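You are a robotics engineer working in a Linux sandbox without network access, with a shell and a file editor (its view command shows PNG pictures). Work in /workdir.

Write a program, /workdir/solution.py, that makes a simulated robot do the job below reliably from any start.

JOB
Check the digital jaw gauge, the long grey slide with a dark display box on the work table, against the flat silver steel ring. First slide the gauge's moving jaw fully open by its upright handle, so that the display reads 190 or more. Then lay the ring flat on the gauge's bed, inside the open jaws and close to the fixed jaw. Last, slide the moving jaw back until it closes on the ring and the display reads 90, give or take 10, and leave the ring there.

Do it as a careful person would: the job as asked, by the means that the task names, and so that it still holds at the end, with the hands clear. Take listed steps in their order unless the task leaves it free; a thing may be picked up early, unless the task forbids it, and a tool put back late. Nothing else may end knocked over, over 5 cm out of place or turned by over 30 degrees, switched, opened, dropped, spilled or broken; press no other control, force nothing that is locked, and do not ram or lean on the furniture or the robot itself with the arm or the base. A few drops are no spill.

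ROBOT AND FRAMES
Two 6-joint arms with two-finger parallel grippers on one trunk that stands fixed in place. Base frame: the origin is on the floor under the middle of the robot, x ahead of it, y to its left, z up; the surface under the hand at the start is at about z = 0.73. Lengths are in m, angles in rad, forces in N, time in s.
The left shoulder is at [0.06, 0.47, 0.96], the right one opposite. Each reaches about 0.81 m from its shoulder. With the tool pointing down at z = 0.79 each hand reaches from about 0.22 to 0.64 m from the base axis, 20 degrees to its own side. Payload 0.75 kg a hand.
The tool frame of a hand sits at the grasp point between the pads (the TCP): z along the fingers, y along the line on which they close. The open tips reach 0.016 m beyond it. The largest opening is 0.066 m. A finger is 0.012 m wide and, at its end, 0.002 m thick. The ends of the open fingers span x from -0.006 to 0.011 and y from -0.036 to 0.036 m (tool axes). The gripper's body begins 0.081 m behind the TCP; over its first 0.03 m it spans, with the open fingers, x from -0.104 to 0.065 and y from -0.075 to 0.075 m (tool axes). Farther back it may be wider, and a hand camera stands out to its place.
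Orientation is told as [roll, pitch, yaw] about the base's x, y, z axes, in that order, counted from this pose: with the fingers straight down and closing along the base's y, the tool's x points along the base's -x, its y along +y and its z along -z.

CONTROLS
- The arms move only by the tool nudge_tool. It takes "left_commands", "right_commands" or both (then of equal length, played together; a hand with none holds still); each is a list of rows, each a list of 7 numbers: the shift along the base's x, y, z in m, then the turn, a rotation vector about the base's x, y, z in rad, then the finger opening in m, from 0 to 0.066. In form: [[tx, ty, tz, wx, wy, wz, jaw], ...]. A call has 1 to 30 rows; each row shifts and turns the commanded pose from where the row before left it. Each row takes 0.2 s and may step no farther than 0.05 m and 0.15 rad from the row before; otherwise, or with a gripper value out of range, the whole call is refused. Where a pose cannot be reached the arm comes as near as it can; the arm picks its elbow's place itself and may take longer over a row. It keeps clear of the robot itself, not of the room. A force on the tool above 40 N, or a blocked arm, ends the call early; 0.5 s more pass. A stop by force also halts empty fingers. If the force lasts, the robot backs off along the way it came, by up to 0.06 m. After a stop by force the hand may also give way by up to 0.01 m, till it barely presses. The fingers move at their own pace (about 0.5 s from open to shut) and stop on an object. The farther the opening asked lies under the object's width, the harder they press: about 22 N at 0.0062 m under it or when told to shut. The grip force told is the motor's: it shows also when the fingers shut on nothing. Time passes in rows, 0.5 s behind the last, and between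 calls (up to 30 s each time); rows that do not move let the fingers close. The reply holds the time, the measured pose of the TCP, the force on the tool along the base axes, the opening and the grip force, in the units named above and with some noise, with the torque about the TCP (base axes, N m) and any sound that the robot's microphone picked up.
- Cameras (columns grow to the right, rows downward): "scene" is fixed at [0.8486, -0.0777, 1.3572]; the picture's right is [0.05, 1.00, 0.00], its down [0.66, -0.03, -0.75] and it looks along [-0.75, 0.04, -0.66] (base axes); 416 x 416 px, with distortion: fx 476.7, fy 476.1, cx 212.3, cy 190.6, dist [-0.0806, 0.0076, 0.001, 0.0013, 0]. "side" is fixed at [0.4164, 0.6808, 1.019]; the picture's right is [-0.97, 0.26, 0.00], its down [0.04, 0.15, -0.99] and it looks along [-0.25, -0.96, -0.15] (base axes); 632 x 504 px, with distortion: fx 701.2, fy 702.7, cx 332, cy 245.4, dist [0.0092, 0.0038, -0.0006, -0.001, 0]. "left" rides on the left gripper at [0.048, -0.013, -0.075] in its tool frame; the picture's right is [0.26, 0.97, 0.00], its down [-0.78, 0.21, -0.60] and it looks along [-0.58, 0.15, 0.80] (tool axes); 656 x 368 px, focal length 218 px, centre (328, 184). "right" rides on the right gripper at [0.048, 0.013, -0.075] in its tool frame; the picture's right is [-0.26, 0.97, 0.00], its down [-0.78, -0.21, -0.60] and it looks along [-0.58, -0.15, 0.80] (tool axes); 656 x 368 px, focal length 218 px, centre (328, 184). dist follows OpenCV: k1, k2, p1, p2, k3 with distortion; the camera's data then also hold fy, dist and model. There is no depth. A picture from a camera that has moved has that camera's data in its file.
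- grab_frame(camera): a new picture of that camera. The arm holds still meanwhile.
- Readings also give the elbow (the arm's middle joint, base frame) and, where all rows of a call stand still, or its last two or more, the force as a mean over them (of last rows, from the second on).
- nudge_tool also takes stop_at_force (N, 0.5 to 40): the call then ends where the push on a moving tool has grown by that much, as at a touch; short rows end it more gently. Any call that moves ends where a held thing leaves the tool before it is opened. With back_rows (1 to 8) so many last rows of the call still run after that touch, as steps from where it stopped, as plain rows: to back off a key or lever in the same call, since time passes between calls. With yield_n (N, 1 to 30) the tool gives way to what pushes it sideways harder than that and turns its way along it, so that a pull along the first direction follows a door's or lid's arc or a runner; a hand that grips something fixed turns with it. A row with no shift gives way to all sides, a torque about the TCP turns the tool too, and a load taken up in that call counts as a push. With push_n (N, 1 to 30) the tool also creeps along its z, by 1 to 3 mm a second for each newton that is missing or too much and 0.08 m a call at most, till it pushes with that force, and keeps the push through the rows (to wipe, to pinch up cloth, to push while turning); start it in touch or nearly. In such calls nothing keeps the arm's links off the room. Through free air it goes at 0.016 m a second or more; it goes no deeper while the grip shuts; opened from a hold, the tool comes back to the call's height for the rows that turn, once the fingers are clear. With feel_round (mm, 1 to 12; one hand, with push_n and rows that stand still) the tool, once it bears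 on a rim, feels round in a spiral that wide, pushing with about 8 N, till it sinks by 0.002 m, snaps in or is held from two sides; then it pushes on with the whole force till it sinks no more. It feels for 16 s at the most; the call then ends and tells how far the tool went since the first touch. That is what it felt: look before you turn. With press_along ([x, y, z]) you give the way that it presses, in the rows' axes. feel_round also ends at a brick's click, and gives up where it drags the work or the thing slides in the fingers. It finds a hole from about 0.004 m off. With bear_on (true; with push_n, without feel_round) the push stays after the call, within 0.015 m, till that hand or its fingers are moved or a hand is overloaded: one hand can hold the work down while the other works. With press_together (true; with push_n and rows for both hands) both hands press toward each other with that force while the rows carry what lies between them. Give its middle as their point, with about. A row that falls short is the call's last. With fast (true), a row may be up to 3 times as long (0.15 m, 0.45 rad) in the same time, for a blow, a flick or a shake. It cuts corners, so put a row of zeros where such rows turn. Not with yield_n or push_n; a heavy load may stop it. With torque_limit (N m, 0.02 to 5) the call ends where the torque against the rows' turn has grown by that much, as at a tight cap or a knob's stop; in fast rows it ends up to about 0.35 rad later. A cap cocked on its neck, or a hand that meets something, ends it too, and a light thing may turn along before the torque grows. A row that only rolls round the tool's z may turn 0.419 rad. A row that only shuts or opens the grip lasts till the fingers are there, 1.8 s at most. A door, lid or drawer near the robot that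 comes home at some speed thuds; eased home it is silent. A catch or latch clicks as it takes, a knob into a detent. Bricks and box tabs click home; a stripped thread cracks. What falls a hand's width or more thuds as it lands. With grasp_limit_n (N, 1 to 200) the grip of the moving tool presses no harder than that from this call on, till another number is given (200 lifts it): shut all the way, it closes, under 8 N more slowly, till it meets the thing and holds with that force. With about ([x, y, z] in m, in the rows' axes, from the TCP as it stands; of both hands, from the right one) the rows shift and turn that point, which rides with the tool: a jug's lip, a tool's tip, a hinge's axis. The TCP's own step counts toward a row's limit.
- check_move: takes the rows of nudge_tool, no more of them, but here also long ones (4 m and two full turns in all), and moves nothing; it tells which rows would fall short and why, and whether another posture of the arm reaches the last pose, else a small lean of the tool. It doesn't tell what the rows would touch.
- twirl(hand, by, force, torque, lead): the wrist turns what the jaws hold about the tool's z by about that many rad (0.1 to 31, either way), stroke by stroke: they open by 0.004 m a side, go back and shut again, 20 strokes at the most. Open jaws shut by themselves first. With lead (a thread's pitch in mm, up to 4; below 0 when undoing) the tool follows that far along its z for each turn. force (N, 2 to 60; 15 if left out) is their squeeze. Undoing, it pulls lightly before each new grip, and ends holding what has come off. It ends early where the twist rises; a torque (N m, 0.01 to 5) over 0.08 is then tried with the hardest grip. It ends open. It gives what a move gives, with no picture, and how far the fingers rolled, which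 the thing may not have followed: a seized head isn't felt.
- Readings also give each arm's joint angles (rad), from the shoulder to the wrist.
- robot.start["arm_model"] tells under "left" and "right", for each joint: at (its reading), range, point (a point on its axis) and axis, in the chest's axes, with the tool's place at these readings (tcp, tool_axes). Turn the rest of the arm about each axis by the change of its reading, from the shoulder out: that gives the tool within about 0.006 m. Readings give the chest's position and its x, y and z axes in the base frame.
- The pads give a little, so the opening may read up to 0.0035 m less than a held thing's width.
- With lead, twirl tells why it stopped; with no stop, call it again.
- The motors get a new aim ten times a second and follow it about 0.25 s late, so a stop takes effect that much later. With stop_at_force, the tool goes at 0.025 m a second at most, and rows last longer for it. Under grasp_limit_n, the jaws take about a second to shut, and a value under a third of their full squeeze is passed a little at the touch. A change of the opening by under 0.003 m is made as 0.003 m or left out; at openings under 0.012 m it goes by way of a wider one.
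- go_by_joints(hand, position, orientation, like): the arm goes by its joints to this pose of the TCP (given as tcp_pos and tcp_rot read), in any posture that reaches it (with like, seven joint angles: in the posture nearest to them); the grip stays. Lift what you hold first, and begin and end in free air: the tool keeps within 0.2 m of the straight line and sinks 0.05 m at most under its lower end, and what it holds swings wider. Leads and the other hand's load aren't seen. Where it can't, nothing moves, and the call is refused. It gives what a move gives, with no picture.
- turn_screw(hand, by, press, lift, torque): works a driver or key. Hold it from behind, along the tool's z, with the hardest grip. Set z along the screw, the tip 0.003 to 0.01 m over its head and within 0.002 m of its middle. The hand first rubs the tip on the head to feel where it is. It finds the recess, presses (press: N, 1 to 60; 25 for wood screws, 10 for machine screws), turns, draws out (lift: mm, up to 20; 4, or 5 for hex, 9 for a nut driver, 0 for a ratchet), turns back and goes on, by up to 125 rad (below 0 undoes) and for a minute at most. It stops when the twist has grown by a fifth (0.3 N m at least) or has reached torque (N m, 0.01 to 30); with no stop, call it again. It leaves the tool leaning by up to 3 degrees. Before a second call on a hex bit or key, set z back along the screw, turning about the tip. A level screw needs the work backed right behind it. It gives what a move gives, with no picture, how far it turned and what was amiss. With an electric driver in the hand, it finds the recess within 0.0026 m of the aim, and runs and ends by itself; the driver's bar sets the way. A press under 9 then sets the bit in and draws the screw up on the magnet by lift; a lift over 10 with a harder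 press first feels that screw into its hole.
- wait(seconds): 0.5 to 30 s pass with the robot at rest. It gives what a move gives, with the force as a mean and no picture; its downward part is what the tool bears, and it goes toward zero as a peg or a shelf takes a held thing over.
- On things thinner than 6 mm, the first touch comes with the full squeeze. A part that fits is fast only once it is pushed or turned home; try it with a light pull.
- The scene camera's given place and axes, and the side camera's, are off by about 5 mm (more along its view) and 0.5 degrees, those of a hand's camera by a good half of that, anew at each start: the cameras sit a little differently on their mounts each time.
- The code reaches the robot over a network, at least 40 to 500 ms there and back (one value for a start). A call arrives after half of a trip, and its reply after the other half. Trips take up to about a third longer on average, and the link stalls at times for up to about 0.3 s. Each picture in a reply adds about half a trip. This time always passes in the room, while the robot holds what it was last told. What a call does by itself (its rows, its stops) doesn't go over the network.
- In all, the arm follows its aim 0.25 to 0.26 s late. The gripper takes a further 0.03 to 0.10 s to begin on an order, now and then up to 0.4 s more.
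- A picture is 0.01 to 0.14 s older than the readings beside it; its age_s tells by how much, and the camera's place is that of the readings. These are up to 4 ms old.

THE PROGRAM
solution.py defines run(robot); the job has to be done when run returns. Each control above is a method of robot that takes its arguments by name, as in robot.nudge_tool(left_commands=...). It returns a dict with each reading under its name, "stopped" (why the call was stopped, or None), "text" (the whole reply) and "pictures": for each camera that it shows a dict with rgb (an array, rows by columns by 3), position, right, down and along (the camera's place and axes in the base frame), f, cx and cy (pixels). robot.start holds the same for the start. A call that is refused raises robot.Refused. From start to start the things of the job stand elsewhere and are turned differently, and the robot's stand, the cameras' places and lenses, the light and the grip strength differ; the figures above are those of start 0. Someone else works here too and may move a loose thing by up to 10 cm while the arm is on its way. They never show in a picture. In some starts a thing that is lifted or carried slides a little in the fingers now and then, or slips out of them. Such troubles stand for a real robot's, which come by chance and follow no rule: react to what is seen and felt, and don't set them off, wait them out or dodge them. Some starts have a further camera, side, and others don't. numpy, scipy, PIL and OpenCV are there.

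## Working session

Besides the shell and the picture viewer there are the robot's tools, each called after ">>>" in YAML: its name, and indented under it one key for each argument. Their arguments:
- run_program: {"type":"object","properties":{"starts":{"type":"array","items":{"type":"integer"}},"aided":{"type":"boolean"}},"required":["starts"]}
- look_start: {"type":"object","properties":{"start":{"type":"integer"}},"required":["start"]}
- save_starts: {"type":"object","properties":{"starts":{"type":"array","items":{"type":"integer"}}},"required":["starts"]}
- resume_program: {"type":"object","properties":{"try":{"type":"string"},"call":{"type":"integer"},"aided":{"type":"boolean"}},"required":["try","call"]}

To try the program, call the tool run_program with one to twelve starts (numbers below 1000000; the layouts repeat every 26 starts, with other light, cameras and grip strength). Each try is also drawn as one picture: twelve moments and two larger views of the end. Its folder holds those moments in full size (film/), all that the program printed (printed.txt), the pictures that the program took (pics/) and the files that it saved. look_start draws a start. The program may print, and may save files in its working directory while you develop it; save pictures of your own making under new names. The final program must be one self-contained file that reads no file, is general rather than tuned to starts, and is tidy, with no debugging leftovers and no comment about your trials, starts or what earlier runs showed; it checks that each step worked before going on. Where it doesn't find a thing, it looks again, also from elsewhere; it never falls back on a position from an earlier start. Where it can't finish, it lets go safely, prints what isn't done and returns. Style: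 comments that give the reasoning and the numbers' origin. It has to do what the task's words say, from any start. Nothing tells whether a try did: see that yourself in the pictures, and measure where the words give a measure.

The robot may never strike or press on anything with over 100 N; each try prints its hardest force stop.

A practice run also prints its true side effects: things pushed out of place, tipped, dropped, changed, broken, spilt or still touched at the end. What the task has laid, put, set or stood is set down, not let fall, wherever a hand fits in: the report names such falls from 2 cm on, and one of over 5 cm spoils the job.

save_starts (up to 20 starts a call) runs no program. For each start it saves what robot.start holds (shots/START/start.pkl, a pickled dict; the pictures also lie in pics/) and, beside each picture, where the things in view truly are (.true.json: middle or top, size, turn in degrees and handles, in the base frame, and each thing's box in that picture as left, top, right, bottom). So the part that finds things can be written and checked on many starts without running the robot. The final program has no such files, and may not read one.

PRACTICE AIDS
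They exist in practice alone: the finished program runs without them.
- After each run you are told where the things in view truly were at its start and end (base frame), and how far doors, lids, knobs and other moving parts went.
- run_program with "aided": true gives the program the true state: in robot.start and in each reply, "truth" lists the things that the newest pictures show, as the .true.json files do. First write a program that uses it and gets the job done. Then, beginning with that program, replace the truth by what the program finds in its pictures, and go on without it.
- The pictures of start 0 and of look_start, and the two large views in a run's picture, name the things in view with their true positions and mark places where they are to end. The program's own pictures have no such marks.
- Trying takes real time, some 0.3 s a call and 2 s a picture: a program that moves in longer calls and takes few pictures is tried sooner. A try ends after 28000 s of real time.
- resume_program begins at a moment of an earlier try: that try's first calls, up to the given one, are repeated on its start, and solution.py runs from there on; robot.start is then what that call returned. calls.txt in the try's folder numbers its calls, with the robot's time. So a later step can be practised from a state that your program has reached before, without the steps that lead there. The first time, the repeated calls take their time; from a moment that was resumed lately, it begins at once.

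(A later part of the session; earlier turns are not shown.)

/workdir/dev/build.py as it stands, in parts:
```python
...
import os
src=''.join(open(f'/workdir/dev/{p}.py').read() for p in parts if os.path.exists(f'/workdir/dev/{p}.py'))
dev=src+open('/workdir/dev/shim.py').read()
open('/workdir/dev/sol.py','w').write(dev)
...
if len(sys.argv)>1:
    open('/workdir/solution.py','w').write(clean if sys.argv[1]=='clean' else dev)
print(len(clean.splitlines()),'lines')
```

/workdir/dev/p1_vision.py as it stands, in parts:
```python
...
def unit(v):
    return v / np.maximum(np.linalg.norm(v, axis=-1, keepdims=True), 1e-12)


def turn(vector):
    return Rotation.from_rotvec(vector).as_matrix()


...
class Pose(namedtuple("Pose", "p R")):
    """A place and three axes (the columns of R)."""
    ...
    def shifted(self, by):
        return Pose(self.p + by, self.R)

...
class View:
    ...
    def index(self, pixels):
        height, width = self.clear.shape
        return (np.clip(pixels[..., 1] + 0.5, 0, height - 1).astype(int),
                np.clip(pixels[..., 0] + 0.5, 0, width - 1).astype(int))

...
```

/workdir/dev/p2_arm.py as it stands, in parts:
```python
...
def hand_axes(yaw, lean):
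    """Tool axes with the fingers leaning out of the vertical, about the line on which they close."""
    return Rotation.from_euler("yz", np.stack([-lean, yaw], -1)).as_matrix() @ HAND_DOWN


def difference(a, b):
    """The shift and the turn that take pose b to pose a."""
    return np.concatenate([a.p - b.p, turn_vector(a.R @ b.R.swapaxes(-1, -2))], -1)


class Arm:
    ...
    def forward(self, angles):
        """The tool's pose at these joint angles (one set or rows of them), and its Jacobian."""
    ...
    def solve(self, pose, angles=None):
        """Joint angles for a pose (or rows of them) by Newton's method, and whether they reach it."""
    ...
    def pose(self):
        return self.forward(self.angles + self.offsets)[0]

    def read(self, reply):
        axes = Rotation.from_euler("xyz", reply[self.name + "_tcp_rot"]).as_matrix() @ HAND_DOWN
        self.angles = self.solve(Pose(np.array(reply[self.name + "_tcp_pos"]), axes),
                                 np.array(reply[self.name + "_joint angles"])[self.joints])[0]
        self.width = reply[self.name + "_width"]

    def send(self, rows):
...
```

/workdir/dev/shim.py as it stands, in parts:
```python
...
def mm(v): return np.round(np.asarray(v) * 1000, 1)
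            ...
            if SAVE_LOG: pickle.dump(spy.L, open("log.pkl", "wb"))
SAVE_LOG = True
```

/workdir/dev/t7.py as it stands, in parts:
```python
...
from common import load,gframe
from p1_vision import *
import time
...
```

>>> resume_program:
  try: "007_start0"
  call: 67

```text
start 0: the program ran to its end; ended at 148 s after 40 calls; force stops 0; side effects: ring gauge is still touched; picture: runs/008_start0/film.png
truly, at the start (base frame, m): sliding gauge jaw middle [0.449, -0.098, 0.782], slid to 0.19 (shut 0.0, open 0.2); ring gauge middle [0.234, 0.041, 0.739], turned -1.0 degrees; jaw gauge bed top [0.441, -0.067, 0.752], turned 103.0 degrees; aluminium blank middle [0.294, -0.268, 0.801], turned 90.0 degrees; nylon blank middle [0.317, -0.363, 0.801], turned 90.0 degrees; blank tray middle [0.364, -0.352, 0.745], turned 103.0 degrees; aluminium blank middle [0.339, -0.459, 0.801], turned 90.0 degrees; steel v-block middle [0.607, -0.336, 0.758], turned 107.0 degrees; digital kitchen scale middle [0.325, 0.296, 0.739], turned 103.0 degrees; brass slug middle [0.616, -0.067, 0.75], turned 90.0 degrees; stepped pin middle [0.529, 0.303, 0.792], turned 90.0 degrees; aluminium blank middle [0.611, 0.086, 0.793], turned 90.0 degrees; digital kitchen scale tare button middle [0.396, 0.369, 0.749], slid to -0.0 (shut 0.0, open 0.002); steel slug middle [0.702, -0.17, 0.755], turned 90.0 degrees; stepped pin middle [0.62, 0.222, 0.792], turned 90.0 degrees; chip brush middle [0.128, 0.394, 0.738], turned -177.0 degrees
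truly, at the end (base frame, m): sliding gauge jaw middle [0.405, 0.087, 0.782], slid to -0.0 (shut 0.0, open 0.2); ring gauge middle [0.193, -0.081, 1.002], turned 0.0 degrees; jaw gauge bed top [0.441, -0.067, 0.752], turned 103.0 degrees; aluminium blank middle [0.294, -0.268, 0.801], turned 90.0 degrees; rubber stamp middle [0.401, 0.54, 0.769], turned 103.0 degrees; digital kitchen scale tare button middle [0.396, 0.369, 0.749], slid to -0.0 (shut 0.0, open 0.002); nylon blank middle [0.317, -0.363, 0.801], turned 90.0 degrees; digital kitchen scale middle [0.325, 0.296, 0.739], turned 103.0 degrees; chip brush middle [0.128, 0.394, 0.738], turned -177.0 degrees; ink pad middle [0.34, 0.67, 0.738], turned 103.0 degrees; stepped pin middle [0.529, 0.303, 0.792], turned 90.0 degrees; blank tray middle [0.364, -0.352, 0.745], turned 103.0 degrees; marker pen middle [0.553, 0.596, 0.739], turned 163.0 degrees; aluminium blank middle [0.339, -0.459, 0.801], turned 90.0 degrees
truly, parts that move: sliding gauge jaw slides from 0 (shut) to 200 (open) mm: 190 at the start, -0 to 190 on the way, -0 at the end; digital kitchen scale tare button slides from 0 (shut) to 2 (open) mm: -0 at the start, -0 to -0 on the way, -0 at the end
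3.105] F [1.9, 1.3, -15.8] q [1.131, 0.559, 0.0, 1.415, 0.215, 1.346, -2.053] 0.0201 None
   up 127.7 [0.2147, -0.0435, 0.8829] [0.073, -0.262, 3.107] F [1.5, 2.7, -16.4] q [1.131, 0.545, 0.0, 1.401, 0.213, 1.374, -2.047] 0.0201 None
in2 129.1 [0.2082, -0.0592, 0.8887] [0.068, -0.258, 3.107] F [8.6, 20.5, -10.3] q [1.129, 0.478, 0.0, 1.494, 0.213, 1.34, -2.054] 0.0201 None
   up 130.2 [0.2079, -0.0611, 0.8947] [0.071, -0.26, 3.108] F [2.2, 3.2, -14.3] q [1.129, 0.468, 0.0, 1.491, 0.213, 1.36, -2.054] 0.0201 None
   up 131.4 [0.2077, -0.0617, 0.9049] [0.074, -0.262, 3.11] F [0.2, 3.2, -15.7] q [1.127, 0.456, 0.0, 1.477, 0.213, 1.388, -2.049] 0.0201 None
   up 132.6 [0.2083, -0.0604, 0.9151] [0.071, -0.262, 3.109] F [1.3, 2.8, -16.3] q [1.127, 0.447, 0.0, 1.454, 0.211, 1.417, -2.042] 0.0201 None
in3 134.1 [0.203, -0.0792, 0.9208] [0.065, -0.258, 3.109] F [8.6, 20.1, -7.9] q [1.121, 0.375, 0.0, 1.55, 0.211, 1.388, -2.053] 0.0201 None
   up 135.2 [0.2023, -0.0808, 0.9273] [0.07, -0.262, 3.11] F [0.4, 2.4, -16.1] q [1.121, 0.365, 0.0, 1.543, 0.211, 1.408, -2.053] 0.0201 None
   up 136.4 [0.2027, -0.0803, 0.9376] [0.068, -0.262, 3.11] F [1.3, 3.6, -15.4] q [1.121, 0.356, 0.0, 1.52, 0.209, 1.44, -2.047] 0.0201 None
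   up 137.7 [0.2033, -0.0788, 0.9473] [0.068, -0.26, 3.107] F [0.1, 1.8, -16.2] q [1.121, 0.351, 0.0, 1.494, 0.209, 1.47, -2.037] 0.0201 None
in4 139.1 [0.1964, -0.0968, 0.9547] [0.063, -0.258, 3.108] F [8.7, 18.8, -5.7] q [1.117, 0.278, 0.0, 1.58, 0.209, 1.452, -2.044] 0.0201 None
   up 140.2 [0.1962, -0.0987, 0.9598] [0.068, -0.26, 3.11] F [0.8, 3.4, -14.7] q [1.115, 0.271, 0.0, 1.573, 0.208, 1.471, -2.044] 0.0201 None
   up 141.4 [0.1965, -0.0978, 0.97] [0.066, -0.26, 3.108] F [0.4, 2.0, -14.9] q [1.115, 0.265, 0.0, 1.546, 0.208, 1.503, -2.035] 0.0201 None
   up 142.7 [0.1979, -0.0963, 0.9802] [0.068, -0.26, 3.11] F [0.3, 3.1, -15.6] q [1.114, 0.264, 0.0, 1.511, 0.208, 1.538, -2.032] 0.0201 None
in5 144.1 [0.1931, -0.1141, 0.9858] [0.059, -0.256, 3.107] F [9.2, 18.2, -3.6] q [1.105, 0.195, 0.0, 1.592, 0.206, 1.52, -2.039] 0.0201 None
   up 145.2 [0.1923, -0.1164, 0.9915] [0.065, -0.26, 3.11] F [1.0, 3.0, -14.5] q [1.105, 0.187, 0.0, 1.583, 0.206, 1.543, -2.039] 0.0201 None
   up 146.4 [0.1918, -0.1172, 1.0008] [0.065, -0.26, 3.11] F [0.5, 3.9, -14.4] q [1.105, 0.18, 0.0, 1.562, 0.206, 1.571, -2.033] 0.0201 None
   up 147.7 [0.1927, -0.1169, 1.0099] [0.065, -0.26, 3.11] F [-0.5, 2.6, -14.8] q [1.103, 0.178, 0.0, 1.534, 0.206, 1.6, -2.03] 0.0201 None
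```

```bash
cd /workdir && head -24 runs/008_start0/printed.txt | cut -c1-330
```

```text
['arm_model', 'chest axes', 'chest position', 'left_elbow', 'left_finger_force', 'left_ft_torque', 'left_joint angles', 'left_mean force', 'left_tcp_pos', 'left_tcp_rot', 'left_width', 'left_wrist_force', 'pictures', "right joints allow a turn about the tool's z of", 'right_elbow', 'right_finger_force', 'right_ft_torque', 'right
up0 99.7 [0.2304, 0.0036, 0.7439] [0.009, -0.237, 3.119] F [7.9, 11.6, 0.7] q [1.141, 0.89, 0.0, 1.26, 0.239, 1.107, -2.1] 0.0205 None
up1 100.9 [0.2299, 0.0026, 0.7438] [0.012, -0.237, 3.117] F [9.4, 20.4, -3.9] q [1.141, 0.89, 0.0, 1.262, 0.237, 1.108, -2.096] 0.0201 None
up2 102.1 [0.2289, -0.0008, 0.744] [0.028, -0.241, 3.116] F [8.9, 18.2, -9.3] q [1.141, 0.888, 0.0, 1.265, 0.232, 1.122, -2.093] 0.0201 None
up3 103.3 [0.2263, -0.0043, 0.7447] [0.049, -0.248, 3.11] F [8.7, 19.0, -13.4] q [1.145, 0.887, 0.0, 1.267, 0.229, 1.14, -2.084] 0.0201 None
up4 104.5 [0.2252, -0.0071, 0.7464] [0.065, -0.251, 3.108] F [9.1, 18.4, -16.9] q [1.145, 0.885, 0.0, 1.267, 0.225, 1.157, -2.08] 0.0201 None
up5 105.7 [0.2245, -0.0084, 0.7512] [0.072, -0.255, 3.108] F [5.3, 13.4, -16.3] q [1.145, 0.874, 0.0, 1.269, 0.223, 1.175, -2.079] 0.0201 None
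up6 106.8 [0.224, -0.0088, 0.755] [0.075, -0.258, 3.11] F [3.7, 8.4, -16.7] q [1.145, 0.867, 0.0, 1.267, 0.223, 1.185, -2.079] 0.0201 None
up7 108.1 [0.2239, -0.0089, 0.7631] [0.075, -0.26, 3.11] F [3.7, 8.7, -17.0] q [1.145, 0.853, 0.0, 1.267, 0.223, 1.201, -2.075] 0.0201 None
up8 109.3 [0.2239, -0.008, 0.7702] [0.071, -0.259, 3.108] F [4.9, 13.7, -17.6] q [1.145, 0.84, 0.0, 1.267, 0.223, 1.211, -2.072] 0.0201 None
up9 110.5 [0.2233, -0.0086, 0.7771] [0.073, -0.26, 3.107] F [3.4, 10.8, -17.0] q [1.145, 0.827, 0.0, 1.267, 0.223, 1.227, -2.068] 0.0201 None
up10 111.7 [0.2234, -0.0085, 0.7843] [0.073, -0.26, 3.107] F [4.8, 11.2, -16.7] q [1.145, 0.813, 0.0, 1.267, 0.223, 1.239, -2.065] 0.0201 None
up11 112.9 [0.223, -0.0095, 0.7896] [0.079, -0.263, 3.107] F [1.5, 0.8, -16.5] q [1.145, 0.805, 0.0, 1.265, 0.222, 1.257, -2.061] 0.0201 None
up12 114.1 [0.2234, -0.0086, 0.7954] [0.079, -0.262, 3.107] F [1.1, 1.2, -16.2] q [1.145, 0.798, 0.0, 1.257, 0.22, 1.271, -2.056] 0.0201 None
up13 115.3 [0.2235, -0.0081, 0.8038] [0.079, -0.263, 3.107] F [0.3, 2.0, -15.5] q [1.145, 0.785, 0.0, 1.25, 0.218, 1.29, -2.053] 0.0201 None
up14 116.5 [0.2237, -0.008, 0.8112] [0.079, -0.262, 3.107] F [1.4, 2.3, -16.1] q [1.145, 0.773, 0.0, 1.244, 0.218, 1.306, -2.049] 0.0201 None
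up15 117.7 [0.2241, -0.0063, 0.818] [0.08, -0.263, 3.105] F [2.4, 3.7, -15.9] q [1.145, 0.768, 0.0, 1.23, 0.216, 1.326, -2.044] 0.0201 None
in0 119.0 [0.2185, -0.0243, 0.8259] [0.073, -0.258, 3.107] F [9.7, 22.8, -12.0] q [1.141, 0.688, 0.0, 1.351, 0.216, 1.279, -2.056] 0.0201 None
   up 120.2 [0.2182, -0.0251, 0.8347] [0.07, -0.258, 3.11] F [5.5, 13.7, -14.6] q [1.141, 0.67, 0.0, 1.351, 0.216, 1.293, -2.056] 0.0201 None
   up 121.4 [0.2177, -0.0262, 0.8426] [0.075, -0.262, 3.11] F [1.7, 5.9, -15.7] q [1.14, 0.658, 0.0, 1.346, 0.216, 1.316, -2.054] 0.0201 None
   up 122.7 [0.2196, -0.026, 0.85] [0.075, -0.262, 3.11] F [0.2, 2.9, -16.4] q [1.138, 0.651, 0.0, 1.332, 0.215, 1.339, -2.051] 0.0201 None
in1 124.0 [0.2149, -0.0444, 0.8566] [0.071, -0.258, 3.107] F [8.7, 21.8, -11.0] q [1.131, 0.578, 0.0, 1.44, 0.215, 1.3, -2.061] 0.0201 None
   up 125.2 [0.214, -0.0454, 0.8635] [0.073, -0.262, 3.108] F [0.4, 1.7, -16.8] q [1.131, 0.565, 0.0, 1.435, 0.215, 1.319, -2.061] 0.0201 None
   up 126.5 [0.2148, -0.0438, 0.8727] [0.073, -0.262, 3.105] F [1.9, 1.3, -15.8] q [1.131, 0.559, 0.0, 1.415, 0.215, 1.346, -2.053] 0.0201 None
```

```bash
cd /workdir && cat > solution.py <<'EOF'
import numpy as np
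np.set_printoptions(linewidth=200,suppress=True,precision=4)
def run(robot):
    def mv(rows,label=''):
        r=robot.nudge_tool(right_commands=[list(map(float,x))+[0.0] for x in rows])
        p=np.array(r['right_tcp_pos'])
        print(label,'%.1f'%r['time_s'],p,'r %.3f'%np.hypot(p[0]-0.06,p[1]+0.47),'F',r['right_wrist_force'],'q',r['right_joint angles'][1:6:2],r['stopped'] and r['stopped'][:70])
        return r
    Z=[[0]*6]
    for i in range(14):
        r=mv([[0,0,0.008,0,0,0]]+2*Z,'up%d'%i)
        if r['stopped']: break
    mv(4*[[-0.003,-0.01,0.0,0,0,0]]+2*Z,'in')
    mv(8*[[0,0,0.01,0,0,0]]+2*Z,'up')
    for i in range(8):
        mv(2*[[0.003,0.008,0,0,0,0]]+2*Z,'out%d'%i)
        for k in range(5):
            r=mv([[0,0,0.01,0,0,0]]+2*Z,'   up')
        mv(5*[[0,0,-0.01,0,0,0]]+2*Z,'   down')
EOF
```

```text
(no output)
```

>>> resume_program:
  try: "007_start0"
  call: 71

```text
start 0: the program ran to its end; ended at 190 s after 72 calls; force stops 4, the hardest at 40 N; side effects: ring gauge is still touched; picture: runs/009_start0/film.png
truly, at the start (base frame, m): sliding gauge jaw middle [0.449, -0.098, 0.782], slid to 0.19 (shut 0.0, open 0.2); ring gauge middle [0.234, 0.041, 0.739], turned -1.0 degrees; jaw gauge bed top [0.441, -0.067, 0.752], turned 103.0 degrees; aluminium blank middle [0.294, -0.268, 0.801], turned 90.0 degrees; nylon blank middle [0.317, -0.363, 0.801], turned 90.0 degrees; blank tray middle [0.364, -0.352, 0.745], turned 103.0 degrees; aluminium blank middle [0.339, -0.459, 0.801], turned 90.0 degrees; steel v-block middle [0.607, -0.336, 0.758], turned 107.0 degrees; digital kitchen scale middle [0.325, 0.296, 0.739], turned 103.0 degrees; brass slug middle [0.616, -0.067, 0.75], turned 90.0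 degrees; stepped pin middle [0.529, 0.303, 0.792], turned 90.0 degrees; aluminium blank middle [0.611, 0.086, 0.793], turned 90.0 degrees; digital kitchen scale tare button middle [0.396, 0.369, 0.749], slid to -0.0 (shut 0.0, open 0.002); steel slug middle [0.702, -0.17, 0.755], turned 90.0 degrees; stepped pin middle [0.62, 0.222, 0.792], turned 90.0 degrees; chip brush middle [0.128, 0.394, 0.738], turned -177.0 degrees
truly, at the end (base frame, m): sliding gauge jaw middle [0.405, 0.087, 0.782], slid to -0.0 (shut 0.0, open 0.2); ring gauge middle [0.241, 0.043, 0.773], turned -2.0 degrees; jaw gauge bed top [0.441, -0.067, 0.752], turned 103.0 degrees; aluminium blank middle [0.294, -0.268, 0.801], turned 90.0 degrees; digital kitchen scale middle [0.325, 0.296, 0.739], turned 103.0 degrees; rubber stamp middle [0.401, 0.54, 0.769], turned 103.0 degrees; digital kitchen scale tare button middle [0.396, 0.369, 0.749], slid to -0.0 (shut 0.0, open 0.002); chip brush middle [0.128, 0.394, 0.738], turned -177.0 degrees; aluminium blank middle [0.611, 0.086, 0.793], turned 90.0 degrees; ink pad middle [0.34, 0.67, 0.738], turned 103.0 degrees; nylon blank middle [0.317, -0.363, 0.801], turned 90.0 degrees; brass slug middle [0.616, -0.067, 0.75], turned 90.0 degrees; blank tray middle [0.364, -0.352, 0.745], turned 103.0 degrees; marker pen middle [0.553, 0.596, 0.739], turned 163.0 degrees; stepped pin middle [0.62, 0.222, 0.792], turned 90.0 degrees
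truly, parts that move: sliding gauge jaw slides from 0 (shut) to 200 (open) mm: 190 at the start, -0 to 190 on the way, -0 at the end; digital kitchen scale tare button slides from 0 (shut) to 2 (open) mm: -0 at the start, -0 to -0 on the way, -0 at the end
.97] None
   up 166.2 [0.2538 0.0472 0.9651] r 0.552 F [-3.4, -7.2, -3.2] q [1.019, 0.239, 1.983] None
   up 167.0 [0.2535 0.047  0.9663] r 0.552 F [0.0, 0.6, -4.3] q [1.023, 0.225, 1.991] None
   down 168.4 [0.2529 0.0442 0.9067] r 0.549 F [0.0, -1.5, -2.9] q [1.023, 0.436, 1.868] stopped in row 3 (right hand): the force on the tool passed its limit 
out5 169.4 [0.2549 0.048  0.9042] r 0.553 F [2.6, 4.0, -1.7] q [1.101, 0.29, 1.936] None
   up 170.6 [0.254  0.0456 0.912 ] r 0.551 F [-5.6, -10.4, -6.3] q [1.098, 0.271, 1.962] None
   up 171.4 [0.2541 0.0456 0.9121] r 0.551 F [-4.5, -10.4, -6.1] q [1.098, 0.271, 1.962] None
   up 172.2 [0.2542 0.0457 0.9138] r 0.551 F [0.7, 0.5, -3.5] q [1.1, 0.262, 1.969] None
   up 173.0 [0.2537 0.0441 0.9211] r 0.549 F [-5.3, -9.7, -5.0] q [1.091, 0.255, 1.983] None
   up 173.8 [0.2535 0.0439 0.9253] r 0.549 F [-3.7, -6.1, -3.5] q [1.094, 0.234, 1.997] None
   down 175.2 [0.2517 0.039  0.861 ] r 0.544 F [-3.9, -6.9, -4.5] q [1.136, 0.38, 1.901] stopped in row 4 (right hand): the force on the tool passed its limit 
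out6 176.1 [0.2531 0.041  0.8625] r 0.546 F [-4.9, -12.1, -2.5] q [1.189, 0.269, 1.955] None
   up 177.2 [0.2524 0.0381 0.8673] r 0.543 F [-3.0, -8.1, -2.9] q [1.192, 0.25, 1.984] None
   up 178.1 [0.2526 0.0391 0.871 ] r 0.544 F [-4.3, -6.6, -2.3] q [1.194, 0.23, 1.991] None
   up 179.3 [0.2509 0.036  0.8724] r 0.541 F [-0.9, -2.1, -4.9] q [1.199, 0.218, 2.016] None
   up 180.1 [0.2514 0.037  0.8788] r 0.542 F [-1.9, -2.9, -3.3] q [1.189, 0.215, 2.018] None
   up 181.3 [0.2502 0.0343 0.8802] r 0.539 F [-1.2, -0.8, -7.5] q [1.19, 0.213, 2.033] None
   down 183.1 [0.247  0.0272 0.8096] r 0.531 F [-1.1, -2.4, -2.8] q [1.243, 0.36, 1.916] stopped in row 5 (right hand): the force on the tool passed its limit 
out7 183.8 [0.2475 0.0278 0.8116] r 0.532 F [-6.4, -14.9, -1.7] q [1.255, 0.33, 1.934] None
   up 185.0 [0.2468 0.0253 0.8149] r 0.529 F [-6.4, -15.4, -4.1] q [1.262, 0.305, 1.965] None
   up 186.2 [0.2471 0.0251 0.8259] r 0.529 F [-6.7, -12.4, -3.4] q [1.26, 0.274, 1.997] None
   up 187.4 [0.2472 0.0253 0.837 ] r 0.529 F [-3.5, -8.7, -1.9] q [1.257, 0.243, 2.026] None
   up 188.2 [0.2442 0.021  0.8197] r 0.524 F [5.2, 11.6, -13.2] q [1.285, 0.253, 2.025] None
   up 189.0 [0.2456 0.0239 0.8419] r 0.528 F [-1.9, -4.7, -5.5] q [1.248, 0.244, 2.039] None
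   down 190.3 [0.2408 0.0127 0.7908] r 0.515 F [-1.3, -3.1, -5.3] q [1.246, 0.438, 1.915] stopped in row 4 (right hand): the force on the tool passed its limit
```

```bash
cd /workdir && head -52 runs/009_start0/printed.txt | cut -c1-170
```

```text
up0 102.8 [0.2327 0.0023 0.7563] r 0.503 F [0.5, 0.4, -6.6] q [0.871, 1.255, 1.14] None
up1 104.0 [ 0.2307 -0.0002  0.7566] r 0.500 F [2.5, 4.0, -10.3] q [0.871, 1.255, 1.155] None
up2 105.2 [ 0.2291 -0.0032  0.7575] r 0.496 F [1.3, 4.6, -14.8] q [0.869, 1.253, 1.175] None
up3 106.4 [ 0.2288 -0.0041  0.7605] r 0.496 F [-0.6, 1.9, -16.5] q [0.869, 1.246, 1.194] None
up4 107.6 [ 0.229  -0.0036  0.7675] r 0.496 F [0.5, 0.7, -16.1] q [0.855, 1.244, 1.206] None
up5 108.8 [ 0.2294 -0.003   0.7757] r 0.497 F [0.3, 1.6, -16.1] q [0.843, 1.241, 1.223] None
up6 110.0 [ 0.2297 -0.0021  0.7845] r 0.498 F [3.5, 7.4, -16.0] q [0.826, 1.239, 1.237] None
up7 111.2 [ 0.2295 -0.0031  0.7922] r 0.497 F [1.5, 4.3, -17.4] q [0.812, 1.239, 1.253] None
up8 112.4 [ 0.2295 -0.0028  0.8002] r 0.497 F [2.6, 6.5, -15.7] q [0.799, 1.232, 1.272] None
up9 113.6 [ 0.2294 -0.0031  0.8074] r 0.497 F [0.7, 1.5, -16.6] q [0.787, 1.23, 1.286] None
up10 114.8 [ 0.2302 -0.0012  0.8142] r 0.499 F [0.9, 2.7, -16.2] q [0.782, 1.213, 1.307] None
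up11 116.0 [ 0.2306 -0.0011  0.8238] r 0.499 F [1.1, 0.9, -16.5] q [0.77, 1.204, 1.33] None
up12 117.2 [ 0.2308 -0.0003  0.8327] r 0.500 F [1.4, 2.0, -15.9] q [0.759, 1.192, 1.353] None
up13 118.4 [0.231  0.0008 0.8403] r 0.501 F [-0.4, 1.4, -17.0] q [0.752, 1.178, 1.372] None
in 120.2 [ 0.2196 -0.0361  0.8488] r 0.462 F [11.0, 22.2, -11.1] q [0.604, 1.419, 1.274] None
up 122.8 [ 0.2202 -0.0341  0.9241] r 0.464 F [2.0, 1.2, -15.0] q [0.522, 1.297, 1.478] None
out0 124.3 [ 0.2278 -0.018   0.9459] r 0.482 F [-10.4, -20.0, -10.4] q [0.536, 1.196, 1.518] None
   up 125.5 [ 0.2281 -0.0179  0.9539] r 0.482 F [-10.0, -18.8, -10.3] q [0.536, 1.168, 1.548] None
   up 126.8 [ 0.2284 -0.018   0.9611] r 0.482 F [-7.9, -14.3, -11.7] q [0.538, 1.141, 1.578] None
   up 127.9 [ 0.2293 -0.0168  0.9727] r 0.484 F [-8.6, -17.6, -11.5] q [0.538, 1.101, 1.614] None
   up 129.2 [ 0.2298 -0.0157  0.9824] r 0.485 F [-9.2, -18.4, -11.6] q [0.539, 1.068, 1.646] None
   up 130.3 [ 0.23   -0.0157  0.9924] r 0.485 F [-8.5, -17.8, -12.9] q [0.539, 1.033, 1.681] None
   down 132.3 [ 0.2293 -0.0169  0.9507] r 0.484 F [1.7, 2.8, 0.3] q [0.538, 1.175, 1.532] None
out1 133.7 [ 0.2356 -0.0019  0.9464] r 0.500 F [-10.1, -23.3, -10.1] q [0.609, 1.068, 1.571] None
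   up 134.9 [ 0.2353 -0.0023  0.9534] r 0.499 F [-8.3, -19.6, -11.2] q [0.609, 1.044, 1.6] None
   up 136.1 [ 0.2356 -0.0015  0.9635] r 0.500 F [-7.9, -19.8, -10.1] q [0.611, 1.007, 1.634] None
   up 137.4 [ 0.2355 -0.0016  0.9718] r 0.500 F [-7.9, -17.8, -12.8] q [0.611, 0.979, 1.665] None
   up 138.6 [ 0.2358 -0.0012  0.9825] r 0.501 F [-9.7, -19.3, -12.5] q [0.613, 0.941, 1.7] None
   up 139.8 [ 0.2361 -0.0011  0.9936] r 0.501 F [-10.2, -22.2, -13.0] q [0.614, 0.902, 1.735] None
   down 141.8 [0.2361 0.0002 0.9503] r 0.502 F [1.5, 1.2, 0.9] q [0.613, 1.049, 1.581] None
out2 143.2 [0.2416 0.0142 0.9463] r 0.517 F [-11.5, -26.2, -11.2] q [0.688, 0.93, 1.628] None
   up 144.4 [0.2411 0.0145 0.9533] r 0.517 F [-10.7, -23.0, -12.5] q [0.689, 0.902, 1.656] None
   up 145.6 [0.2413 0.0155 0.9641] r 0.518 F [-10.6, -23.8, -11.9] q [0.693, 0.86, 1.693] None
   up 146.8 [0.2417 0.0164 0.9759] r 0.519 F [-12.3, -27.3, -12.5] q [0.7, 0.808, 1.737] None
   up 148.1 [0.2423 0.0162 0.986 ] r 0.519 F [-13.0, -27.0, -13.8] q [0.707, 0.763, 1.773] None
   up 149.3 [0.2421 0.016  0.9941] r 0.519 F [-14.0, -27.8, -13.9] q [0.71, 0.73, 1.803] None
   down 151.3 [0.2409 0.0153 0.9396] r 0.518 F [5.0, 11.6, -1.7] q [0.703, 0.925, 1.63] None
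out3 152.7 [0.2483 0.0308 0.9439] r 0.535 F [-12.8, -29.0, -11.5] q [0.785, 0.761, 1.7] None
   up 153.9 [0.2483 0.0307 0.9518] r 0.535 F [-12.4, -26.8, -11.8] q [0.791, 0.724, 1.733] None
   up 155.1 [0.248  0.0318 0.9636] r 0.536 F [-13.7, -29.9, -13.2] q [0.796, 0.672, 1.773] None
   up 156.3 [0.2477 0.0308 0.9734] r 0.535 F [-13.7, -29.9, -13.7] q [0.801, 0.632, 1.81] None
   up 157.5 [0.2481 0.032  0.9838] r 0.536 F [-14.1, -31.0, -14.3] q [0.826, 0.552, 1.864] None
   up 158.7 [0.2482 0.0327 0.9946] r 0.537 F [-13.2, -27.4, -13.5] q [0.859, 0.449, 1.93] None
   down 160.7 [0.2466 0.0312 0.9231] r 0.535 F [16.0, 31.7, -3.5] q [0.833, 0.744, 1.71] None
out4 162.1 [0.2551 0.0484 0.9429] r 0.554 F [-14.1, -30.8, -11.7] q [0.932, 0.485, 1.824] None
   up 163.3 [0.2545 0.0477 0.9525] r 0.553 F [-10.4, -22.8, -11.3] q [0.948, 0.422, 1.871] None
   up 164.6 [0.2547 0.0484 0.9631] r 0.554 F [-3.9, -10.0, -5.2] q [1.014, 0.257, 1.965] None
   up 165.4 [0.2546 0.0482 0.9633] r 0.554 F [-3.7, -9.7, -4.0] q [1.018, 0.25, 1.97] None
   up 166.2 [0.2538 0.0472 0.9651] r 0.552 F [-3.4, -7.2, -3.2] q [1.019, 0.239, 1.983] None
   up 167.0 [0.2535 0.047  0.9663] r 0.552 F [0.0, 0.6, -4.3] q [1.023, 0.225, 1.991] None
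   down 168.4 [0.2529 0.0442 0.9067] r 0.549 F [0.0, -1.5, -2.9] q [1.023, 0.436, 1.868] stopped in row 3 (right hand): the force on the tool passed its limit 
out5 169.4 [0.2549 0.048  0.9042] r 0.553 F [2.6, 4.0, -1.7] q [1.101, 0.29, 1.936] None
```

```bash
cd /workdir && cat > solution.py <<'EOF'
import numpy as np
np.set_printoptions(linewidth=200,suppress=True,precision=4)
def run(robot):
    def mv(rows,label=''):
        r=robot.nudge_tool(right_commands=[list(map(float,x))+[0.0] for x in rows])
        p=np.array(r['right_tcp_pos'])
        print(label,'%.1f'%r['time_s'],p,'r %.3f'%np.hypot(p[0]-0.06,p[1]+0.47),'F',r['right_wrist_force'],'q',r['right_joint angles'][1:6:2],r['stopped'] and r['stopped'][:30])
        return r
    Z=[[0]*6]
    print(robot.start['right_tcp_rot'])
    for i in range(16):
        r=mv([[0.001,0.002,0.008,0,0,0]]+2*Z,'up%d'%i)
        if r['stopped']: break
    for i in range(3): r=mv(10*Z,'rest')
EOF
```

```text
(no output)
```

>>> resume_program:
  try: "007_start0"
  call: 131

```text
start 0: the program ran to its end; ended at 237 s after 19 calls; force stops 2, the hardest at 40 N; side effects: ring gauge is still touched; picture: runs/010_start0/film.png
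truly, at the start (base frame, m): sliding gauge jaw middle [0.449, -0.098, 0.782], slid to 0.19 (shut 0.0, open 0.2); ring gauge middle [0.234, 0.041, 0.739], turned -1.0 degrees; jaw gauge bed top [0.441, -0.067, 0.752], turned 103.0 degrees; aluminium blank middle [0.294, -0.268, 0.801], turned 90.0 degrees; nylon blank middle [0.317, -0.363, 0.801], turned 90.0 degrees; blank tray middle [0.364, -0.352, 0.745], turned 103.0 degrees; aluminium blank middle [0.339, -0.459, 0.801], turned 90.0 degrees; steel v-block middle [0.607, -0.336, 0.758], turned 107.0 degrees; digital kitchen scale middle [0.325, 0.296, 0.739], turned 103.0 degrees; brass slug middle [0.616, -0.067, 0.75], turned 90.0 degrees; stepped pin middle [0.529, 0.303, 0.792], turned 90.0 degrees; aluminium blank middle [0.611, 0.086, 0.793], turned 90.0 degrees; digital kitchen scale tare button middle [0.396, 0.369, 0.749], slid to -0.0 (shut 0.0, open 0.002); steel slug middle [0.702, -0.17, 0.755], turned 90.0 degrees; stepped pin middle [0.62, 0.222, 0.792], turned 90.0 degrees; chip brush middle [0.128, 0.394, 0.738], turned -177.0 degrees
truly, at the end (base frame, m): sliding gauge jaw middle [0.405, 0.087, 0.782], slid to -0.0 (shut 0.0, open 0.2); ring gauge middle [0.277, 0.098, 0.852], turned 8.0 degrees; jaw gauge bed top [0.441, -0.067, 0.752], turned 103.0 degrees; digital kitchen scale middle [0.325, 0.296, 0.739], turned 103.0 degrees; rubber stamp middle [0.401, 0.54, 0.769], turned 103.0 degrees; digital kitchen scale tare button middle [0.396, 0.369, 0.749], slid to -0.0 (shut 0.0, open 0.002); aluminium blank middle [0.294, -0.268, 0.801], turned 90.0 degrees; aluminium blank middle [0.611, 0.086, 0.793], turned 90.0 degrees; chip brush middle [0.128, 0.394, 0.738], turned -177.0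 degrees; ink pad middle [0.34, 0.67, 0.738], turned 103.0 degrees; brass slug middle [0.616, -0.067, 0.75], turned 90.0 degrees; stepped pin middle [0.62, 0.222, 0.792], turned 90.0 degrees; marker pen middle [0.553, 0.596, 0.739], turned 163.0 degrees; nylon blank middle [0.317, -0.363, 0.801], turned 90.0 degrees; blank tray middle [0.364, -0.352, 0.745], turned 103.0 degrees
truly, parts that move: sliding gauge jaw slides from 0 (shut) to 200 (open) mm: 190 at the start, -0 to 190 on the way, -0 at the end; digital kitchen scale tare button slides from 0 (shut) to 2 (open) mm: -0 at the start, -0 to -0 on the way, -0 at the end
[0.0, -0.141, 2.766]
up0 211.5 [0.2481 0.0348 0.7446] r 0.539 F [-7.9, -19.9, 1.2] q [0.949, 1.122, 1.094] None
up1 212.7 [0.2482 0.0354 0.7485] r 0.539 F [-2.2, -4.8, -1.4] q [0.951, 1.101, 1.122] None
up2 213.9 [0.248  0.0359 0.7515] r 0.540 F [-7.4, -14.8, -3.8] q [0.953, 1.089, 1.141] None
up3 215.1 [0.2487 0.0374 0.7569] r 0.541 F [-6.9, -15.8, -5.1] q [0.953, 1.068, 1.168] None
up4 216.3 [0.2487 0.0371 0.76  ] r 0.541 F [-5.7, -13.5, -7.5] q [0.953, 1.058, 1.187] None
up5 217.5 [0.2496 0.039  0.7657] r 0.543 F [-5.4, -10.8, -8.7] q [0.953, 1.035, 1.211] None
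up6 218.7 [0.2496 0.0391 0.7696] r 0.543 F [-4.1, -7.7, -10.2] q [0.953, 1.021, 1.232] None
up7 219.9 [0.2511 0.0421 0.7773] r 0.547 F [-3.5, -7.9, -10.3] q [0.955, 0.993, 1.26] None
up8 221.1 [0.2523 0.0445 0.784 ] r 0.549 F [-1.0, -1.5, -10.3] q [0.955, 0.969, 1.285] None
up9 222.3 [0.2537 0.0467 0.7912] r 0.552 F [-3.4, -8.1, -11.2] q [0.955, 0.942, 1.309] None
up10 223.5 [0.255 0.05  0.801] r 0.555 F [-3.8, -9.7, -10.3] q [0.955, 0.908, 1.342] None
up11 224.7 [0.2566 0.0532 0.8109] r 0.559 F [-3.4, -5.2, -10.1] q [0.956, 0.871, 1.374] None
up12 225.9 [0.2584 0.0565 0.8219] r 0.563 F [-6.8, -14.6, -8.1] q [0.956, 0.831, 1.408] None
up13 227.1 [0.2604 0.0609 0.8348] r 0.567 F [-9.7, -19.7, -8.3] q [0.958, 0.784, 1.445] None
up14 228.3 [0.2616 0.0628 0.8439] r 0.570 F [-9.6, -22.6, -8.7] q [0.96, 0.749, 1.473] None
up15 229.5 [0.2631 0.0662 0.858 ] r 0.573 F [-12.0, -28.4, -6.7] q [0.963, 0.696, 1.515] None
rest 232.1 [0.2633 0.0664 0.858 ] r 0.574 F [-10.7, -23.7, -6.8] q [0.965, 0.695, 1.515] None
rest 234.7 [0.2635 0.0665 0.8579] r 0.574 F [-8.5, -19.5, -5.7] q [0.965, 0.693, 1.515] None
rest 237.3 [0.2636 0.0665 0.8577] r 0.574 F [-6.7, -17.1, -6.5] q [0.967, 0.691, 1.517] None
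```

```bash
cd /workdir && sed -i 's/\[\[0.001,0.002,0.008,0,0,0\]\]/[[0,0,0.006,0,0,0]]/; s/range(16)/range(22)/; s/for i in range(3): r=mv(10\*Z,.rest.)/pass/' solution.py && cat solution.py | tail -7
```

```text
        return r
    Z=[[0]*6]
    print(robot.start['right_tcp_rot'])
    for i in range(22):
        r=mv([[0,0,0.006,0,0,0]]+2*Z,'up%d'%i)
        if r['stopped']: break
    pass
```

>>> resume_program:
  try: "007_start0"
  call: 131

```text
start 0: the program ran to its end; ended at 227 s after 14 calls; force stops 1, the hardest at 40 N; side effects: ring gauge is still touched; ring gauge does not stay where it was left; picture: runs/011_start0/film.png
truly, at the start (base frame, m): sliding gauge jaw middle [0.449, -0.098, 0.782], slid to 0.19 (shut 0.0, open 0.2); ring gauge middle [0.234, 0.041, 0.739], turned -1.0 degrees; jaw gauge bed top [0.441, -0.067, 0.752], turned 103.0 degrees; aluminium blank middle [0.294, -0.268, 0.801], turned 90.0 degrees; nylon blank middle [0.317, -0.363, 0.801], turned 90.0 degrees; blank tray middle [0.364, -0.352, 0.745], turned 103.0 degrees; aluminium blank middle [0.339, -0.459, 0.801], turned 90.0 degrees; steel v-block middle [0.607, -0.336, 0.758], turned 107.0 degrees; digital kitchen scale middle [0.325, 0.296, 0.739], turned 103.0 degrees; brass slug middle [0.616, -0.067, 0.75], turned 90.0 degrees; stepped pin middle [0.529, 0.303, 0.792], turned 90.0 degrees; aluminium blank middle [0.611, 0.086, 0.793], turned 90.0 degrees; digital kitchen scale tare button middle [0.396, 0.369, 0.749], slid to -0.0 (shut 0.0, open 0.002); steel slug middle [0.702, -0.17, 0.755], turned 90.0 degrees; stepped pin middle [0.62, 0.222, 0.792], turned 90.0 degrees; chip brush middle [0.128, 0.394, 0.738], turned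 -177.0 degrees
truly, at the end (base frame, m): sliding gauge jaw middle [0.405, 0.087, 0.782], slid to -0.0 (shut 0.0, open 0.2); ring gauge middle [0.254, 0.048, 0.752], turned 7.0 degrees; jaw gauge bed top [0.441, -0.067, 0.752], turned 103.0 degrees; digital kitchen scale middle [0.325, 0.296, 0.739], turned 103.0 degrees; aluminium blank middle [0.294, -0.268, 0.801], turned 90.0 degrees; rubber stamp middle [0.401, 0.54, 0.769], turned 103.0 degrees; digital kitchen scale tare button middle [0.396, 0.369, 0.749], slid to -0.0 (shut 0.0, open 0.002); chip brush middle [0.128, 0.394, 0.738], turned -177.0 degrees; aluminium blank middle [0.611, 0.086, 0.793], turned 90.0 degrees; ink pad middle [0.34, 0.67, 0.738], turned 103.0 degrees; brass slug middle [0.616, -0.067, 0.75], turned 90.0 degrees; nylon blank middle [0.317, -0.363, 0.801], turned 90.0 degrees; blank tray middle [0.364, -0.352, 0.745], turned 103.0 degrees; marker pen middle [0.553, 0.596, 0.739], turned 163.0 degrees; stepped pin middle [0.62, 0.222, 0.792], turned 90.0 degrees
truly, parts that move: sliding gauge jaw slides from 0 (shut) to 200 (open) mm: 190 at the start, -0 to 190 on the way, -0 at the end; digital kitchen scale tare button slides from 0 (shut) to 2 (open) mm: -0 at the start, -0 to -0 on the way, -0 at the end
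[0.0, -0.141, 2.766]
up0 211.5 [0.2485 0.0358 0.7438] r 0.540 F [-2.1, -6.7, 0.4] q [0.948, 1.127, 1.08] None
up1 212.7 [0.2476 0.0342 0.7442] r 0.538 F [6.2, 11.4, -2.7] q [0.948, 1.126, 1.093] None
up2 213.9 [0.2475 0.034  0.7441] r 0.538 F [7.8, 16.9, -6.6] q [0.948, 1.127, 1.093] None
up3 215.1 [0.2462 0.0308 0.7446] r 0.534 F [5.9, 13.4, -10.2] q [0.946, 1.127, 1.11] None
up4 216.3 [0.2453 0.0286 0.7457] r 0.532 F [9.8, 22.2, -13.7] q [0.942, 1.133, 1.117] None
up5 217.5 [0.2444 0.0263 0.7476] r 0.529 F [8.1, 19.5, -15.6] q [0.937, 1.136, 1.131] None
up6 218.7 [0.2436 0.0244 0.7495] r 0.527 F [10.3, 24.9, -18.1] q [0.934, 1.138, 1.141] None
up7 219.9 [0.2428 0.0224 0.7503] r 0.525 F [10.1, 22.1, -19.0] q [0.932, 1.138, 1.152] None
up8 221.1 [0.2417 0.0206 0.751 ] r 0.523 F [7.6, 18.2, -21.4] q [0.93, 1.138, 1.164] None
up9 222.3 [0.2412 0.0186 0.7518] r 0.521 F [7.0, 16.8, -22.6] q [0.93, 1.138, 1.176] None
up10 223.5 [0.2406 0.018  0.7542] r 0.520 F [5.5, 13.6, -24.1] q [0.929, 1.131, 1.194] None
up11 224.7 [0.2401 0.0167 0.7561] r 0.519 F [7.9, 17.9, -27.5] q [0.929, 1.127, 1.208] None
up12 225.9 [0.24   0.016  0.7582] r 0.518 F [8.9, 21.0, -29.0] q [0.927, 1.122, 1.22] None
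up13 227.4 [0.2406 0.0171 0.7622] r 0.520 F [-1.0, 0.2, -1.3] q [0.925, 1.11, 1.237] stopped in row 3 (right hand):
```

```bash
cd /workdir && cat > dev/exp.py <<'EOF'
# usage: python3 dev/exp.py body.py  -> solution.py = library + body
import sys
src=''.join(open(f'/workdir/dev/{p}.py').read() for p in ['p1_vision','p2_arm','p3_plan','p4_job'])
open('/workdir/solution.py','w').write(src+'\n'+open(sys.argv[1]).read()+open('/workdir/dev/shim.py').read().replace('SAVE_LOG = True','SAVE_LOG = False'))
EOF
cat > dev/e1.py <<'EOF'
def run(robot):
    global dbg
    say=print
    dbg=lambda *a: None
    for c in ('left','right'): robot.start['pictures'][c]=robot.grab_frame(camera=c)['pictures'][c]
    job=Job(robot); a=job.arms[1]
    held=np.array([0,-0.035,0])
    a.opening=0.0
    def levers(q):
        R,t,pts=np.eye(3),0,[]
        for axis,point,ch in zip(a.axes,a.points,q-a.at):
            pts.append(R@point+t); R=R@turn(ch*axis); t=pts[-1]-R@point
        P=a.forward(q)[0]; out=unit((pts[4]-pts[1])*[1,1,0])
        d=np.array([(x-pts[1])@out for x in (pts[2],pts[4],P.p,P.out(held))])
        return d, d@[0.85,0.87,0.45,0.62]
    def raw(q,n):
        aim=a.forward(q)[0]; row=difference(aim,a.aim); n=max(n,1+int(max(np.linalg.norm(row[:3])/0.048,np.linalg.norm(row[3:])/0.14)))
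        rep=a.robot.nudge_tool(right_commands=n*[[*map(float,row/n),0.0]]); a.aim=aim; a.read(rep)
        if rep['stopped']: a.aim=a.forward(a.angles)[0]
        return rep
    for i in range(5): a.send(np.array([[0,0,0.008,0,0,0],[0]*6,[0]*6]))
    a.send(np.array(10*[[0.0,-0.005,0.0,0,0,0]]))
    a.send(np.array(28*[[0.0,-0.0,0.005,0,0,0]]))
    say(a.pose.p,a.angles)
    sag=np.array([0,-0.038,-0.005,0,0,0])
    for z,lean,yaw in ((0.89,0.0,2.4),(0.89,0.3,2.6),):
      b=1.0
      for r in (0.40,0.44,0.46,0.48,0.50,0.52,0.54):
        goal=Pose(np.array([0.06+r*np.cos(b),-0.47+r*np.sin(b),z]),hand_axes(yaw,lean))
        q=a.solve(goal,a.angles)[0]; q0=a.angles
        n=int(np.abs(q-q0).max()/0.012)+1
        for k in range(0,n,25):
            m=min(25,n-k); rep=raw(q0+(q-q0)*(k+m)/n+sag,m)
        q1=a.angles; d,M=levers(q1); t0=rep['time_s']
        rep=raw(q1+sag+[0,-0.075,0,0,0,0],1); q2=a.angles; s=rep['stopped']
        rep2=raw(q1+sag+[0,-0.075,0,0,0,0],1); q3=a.angles
        say('r %.2f'%r,q1.round(2),'levers',d.round(3),'M %.3f'%M,'dq2',mm(q2-q1)[1],mm(q3-q1)[1],'dt %.2f %.2f'%(rep['time_s']-t0,rep2['time_s']-t0),'F',rep['right_wrist_force'],rep2['right_wrist_force'],bool(s),bool(rep2['stopped']))
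      break
EOF
python3 dev/exp.py dev/e1.py
```

```text
(no output)
```

>>> resume_program:
  try: "007_start0"
  call: 71

```text
start 0: the program ran to its end; ended at 228 s after 45 calls; force stops 0; side effects: ring gauge is still touched; picture: runs/012_start0/film.png
truly, at the start (base frame, m): sliding gauge jaw middle [0.449, -0.098, 0.782], slid to 0.19 (shut 0.0, open 0.2); ring gauge middle [0.234, 0.041, 0.739], turned -1.0 degrees; jaw gauge bed top [0.441, -0.067, 0.752], turned 103.0 degrees; aluminium blank middle [0.294, -0.268, 0.801], turned 90.0 degrees; nylon blank middle [0.317, -0.363, 0.801], turned 90.0 degrees; blank tray middle [0.364, -0.352, 0.745], turned 103.0 degrees; aluminium blank middle [0.339, -0.459, 0.801], turned 90.0 degrees; steel v-block middle [0.607, -0.336, 0.758], turned 107.0 degrees; digital kitchen scale middle [0.325, 0.296, 0.739], turned 103.0 degrees; brass slug middle [0.616, -0.067, 0.75], turned 90.0 degrees; stepped pin middle [0.529, 0.303, 0.792], turned 90.0 degrees; aluminium blank middle [0.611, 0.086, 0.793], turned 90.0 degrees; digital kitchen scale tare button middle [0.396, 0.369, 0.749], slid to -0.0 (shut 0.0, open 0.002); steel slug middle [0.702, -0.17, 0.755], turned 90.0 degrees; stepped pin middle [0.62, 0.222, 0.792], turned 90.0 degrees; chip brush middle [0.128, 0.394, 0.738], turned -177.0 degrees
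truly, at the end (base frame, m): sliding gauge jaw middle [0.405, 0.087, 0.782], slid to -0.0 (shut 0.0, open 0.2); ring gauge middle [0.31, -0.116, 1.095], turned -43.0 degrees; jaw gauge bed top [0.441, -0.067, 0.752], turned 103.0 degrees; rubber stamp middle [0.401, 0.54, 0.769], turned 103.0 degrees; aluminium blank middle [0.294, -0.268, 0.801], turned 90.0 degrees; digital kitchen scale tare button middle [0.396, 0.369, 0.749], slid to -0.0 (shut 0.0, open 0.002); digital kitchen scale middle [0.325, 0.296, 0.739], turned 103.0 degrees; chip brush middle [0.128, 0.394, 0.738], turned -177.0 degrees; nylon blank middle [0.317, -0.363, 0.801], turned 90.0 degrees; ink pad middle [0.34, 0.67, 0.738], turned 103.0 degrees; stepped pin middle [0.529, 0.303, 0.792], turned 90.0 degrees; marker pen middle [0.553, 0.596, 0.739], turned 163.0 degrees; blank tray middle [0.364, -0.352, 0.745], turned 103.0 degrees; aluminium blank middle [0.339, -0.459, 0.801], turned 90.0 degrees
truly, parts that move: sliding gauge jaw slides from 0 (shut) to 200 (open) mm: 190 at the start, -0 to 190 on the way, -0 at the end; digital kitchen scale tare button slides from 0 (shut) to 2 (open) mm: -0 at the start, -0 to -0 on the way, -0 at the end
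[ 0.2322 -0.0459  0.9126] [ 1.0919  0.5162  1.3462  0.2168  1.4445 -2.0747]
r 0.40 [ 0.94  0.04  1.47 -0.    1.63 -1.48] levers [0.071 0.37  0.371 0.406] M 0.801 dq2 65.5 70.1 dt 1.60 2.40 F [-10.8, -12.0, -26.1] [-10.8, -11.8, -27.6] False False
r 0.44 [ 0.99  0.07  1.75 -0.    1.3  -1.42] levers [0.08  0.371 0.375 0.41 ] M 0.814 dq2 -301.0 -302.8 dt 1.10 1.90 F [1.3, 3.0, -12.5] [2.6, 4.2, -13.2] False False
r 0.46 [ 0.98  0.12  1.67 -0.    1.32 -1.42] levers [0.094 0.387 0.394 0.429] M 0.860 dq2 -282.2 -287.4 dt 1.40 2.20 F [0.4, 3.3, -14.2] [2.4, 4.4, -11.2] False False
r 0.48 [ 0.98  0.19  1.57 -0.01  1.35 -1.42] levers [0.116 0.41  0.416 0.451] M 0.922 dq2 -293.5 -293.8 dt 1.40 2.20 F [1.0, 3.4, -13.8] [1.1, 3.3, -14.1] False False
r 0.50 [ 0.98  0.25  1.49 -0.    1.38 -1.42] levers [0.131 0.427 0.434 0.468] M 0.969 dq2 -289.6 -290.1 dt 1.40 2.10 F [0.4, 2.0, -13.4] [1.9, 3.1, -13.4] False False
r 0.52 [ 0.99  0.31  1.39 -0.    1.41 -1.41] levers [0.149 0.447 0.453 0.488] M 1.022 dq2 -286.7 -286.8 dt 1.40 2.30 F [0.7, 3.1, -13.2] [3.1, 5.5, -11.3] False False
r 0.54 [ 0.99  0.39  1.28 -0.    1.45 -1.41] levers [0.168 0.467 0.472 0.507] M 1.076 dq2 -285.5 -286.2 dt 1.40 2.20 F [0.9, 3.4, -13.0] [2.5, 4.2, -13.8] False False
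```

```bash
cd /workdir && python3 - <<'EOF'
s=open('dev/e1.py').read()
a=s.index("    for i in range(5): a.send"); b=s.index("    say(a.pose.p,a.angles)")
s=s[:a]+'''    a.aim=a.forward(a.angles+np.array([4,-21,12,6,-27,-9])/1000)[0]
    def rel(rows):
        for r in rows: a.aim=a.aim.shifted(np.array(r[:3]))
        a.send(np.array(rows))
    for i in range(5): rel([[0,0,0.008,0,0,0],[0]*6,[0]*6])
    rel(10*[[0.0,-0.005,0.0,0,0,0]])
    rel(24*[[0.0,-0.0,0.005,0,0,0]])
'''+s[b:]
s=s.replace("sag=np.array([0,-0.038,-0.005,0,0,0])","sag=np.array([0,-0.025,-0.005,0,0,0])").replace("-0.075","-0.085").replace("(0.40,0.44,0.46,0.48,0.50,0.52,0.54)","(0.40,0.42,0.44,0.46,0.475,0.49,0.505,0.52,0.535,0.55)").replace("(0.89,0.0,2.4)","(0.87,0.0,2.4)")
open('dev/e1.py','w').write(s)
EOF
python3 dev/exp.py dev/e1.py
```

```text
(no output)
```

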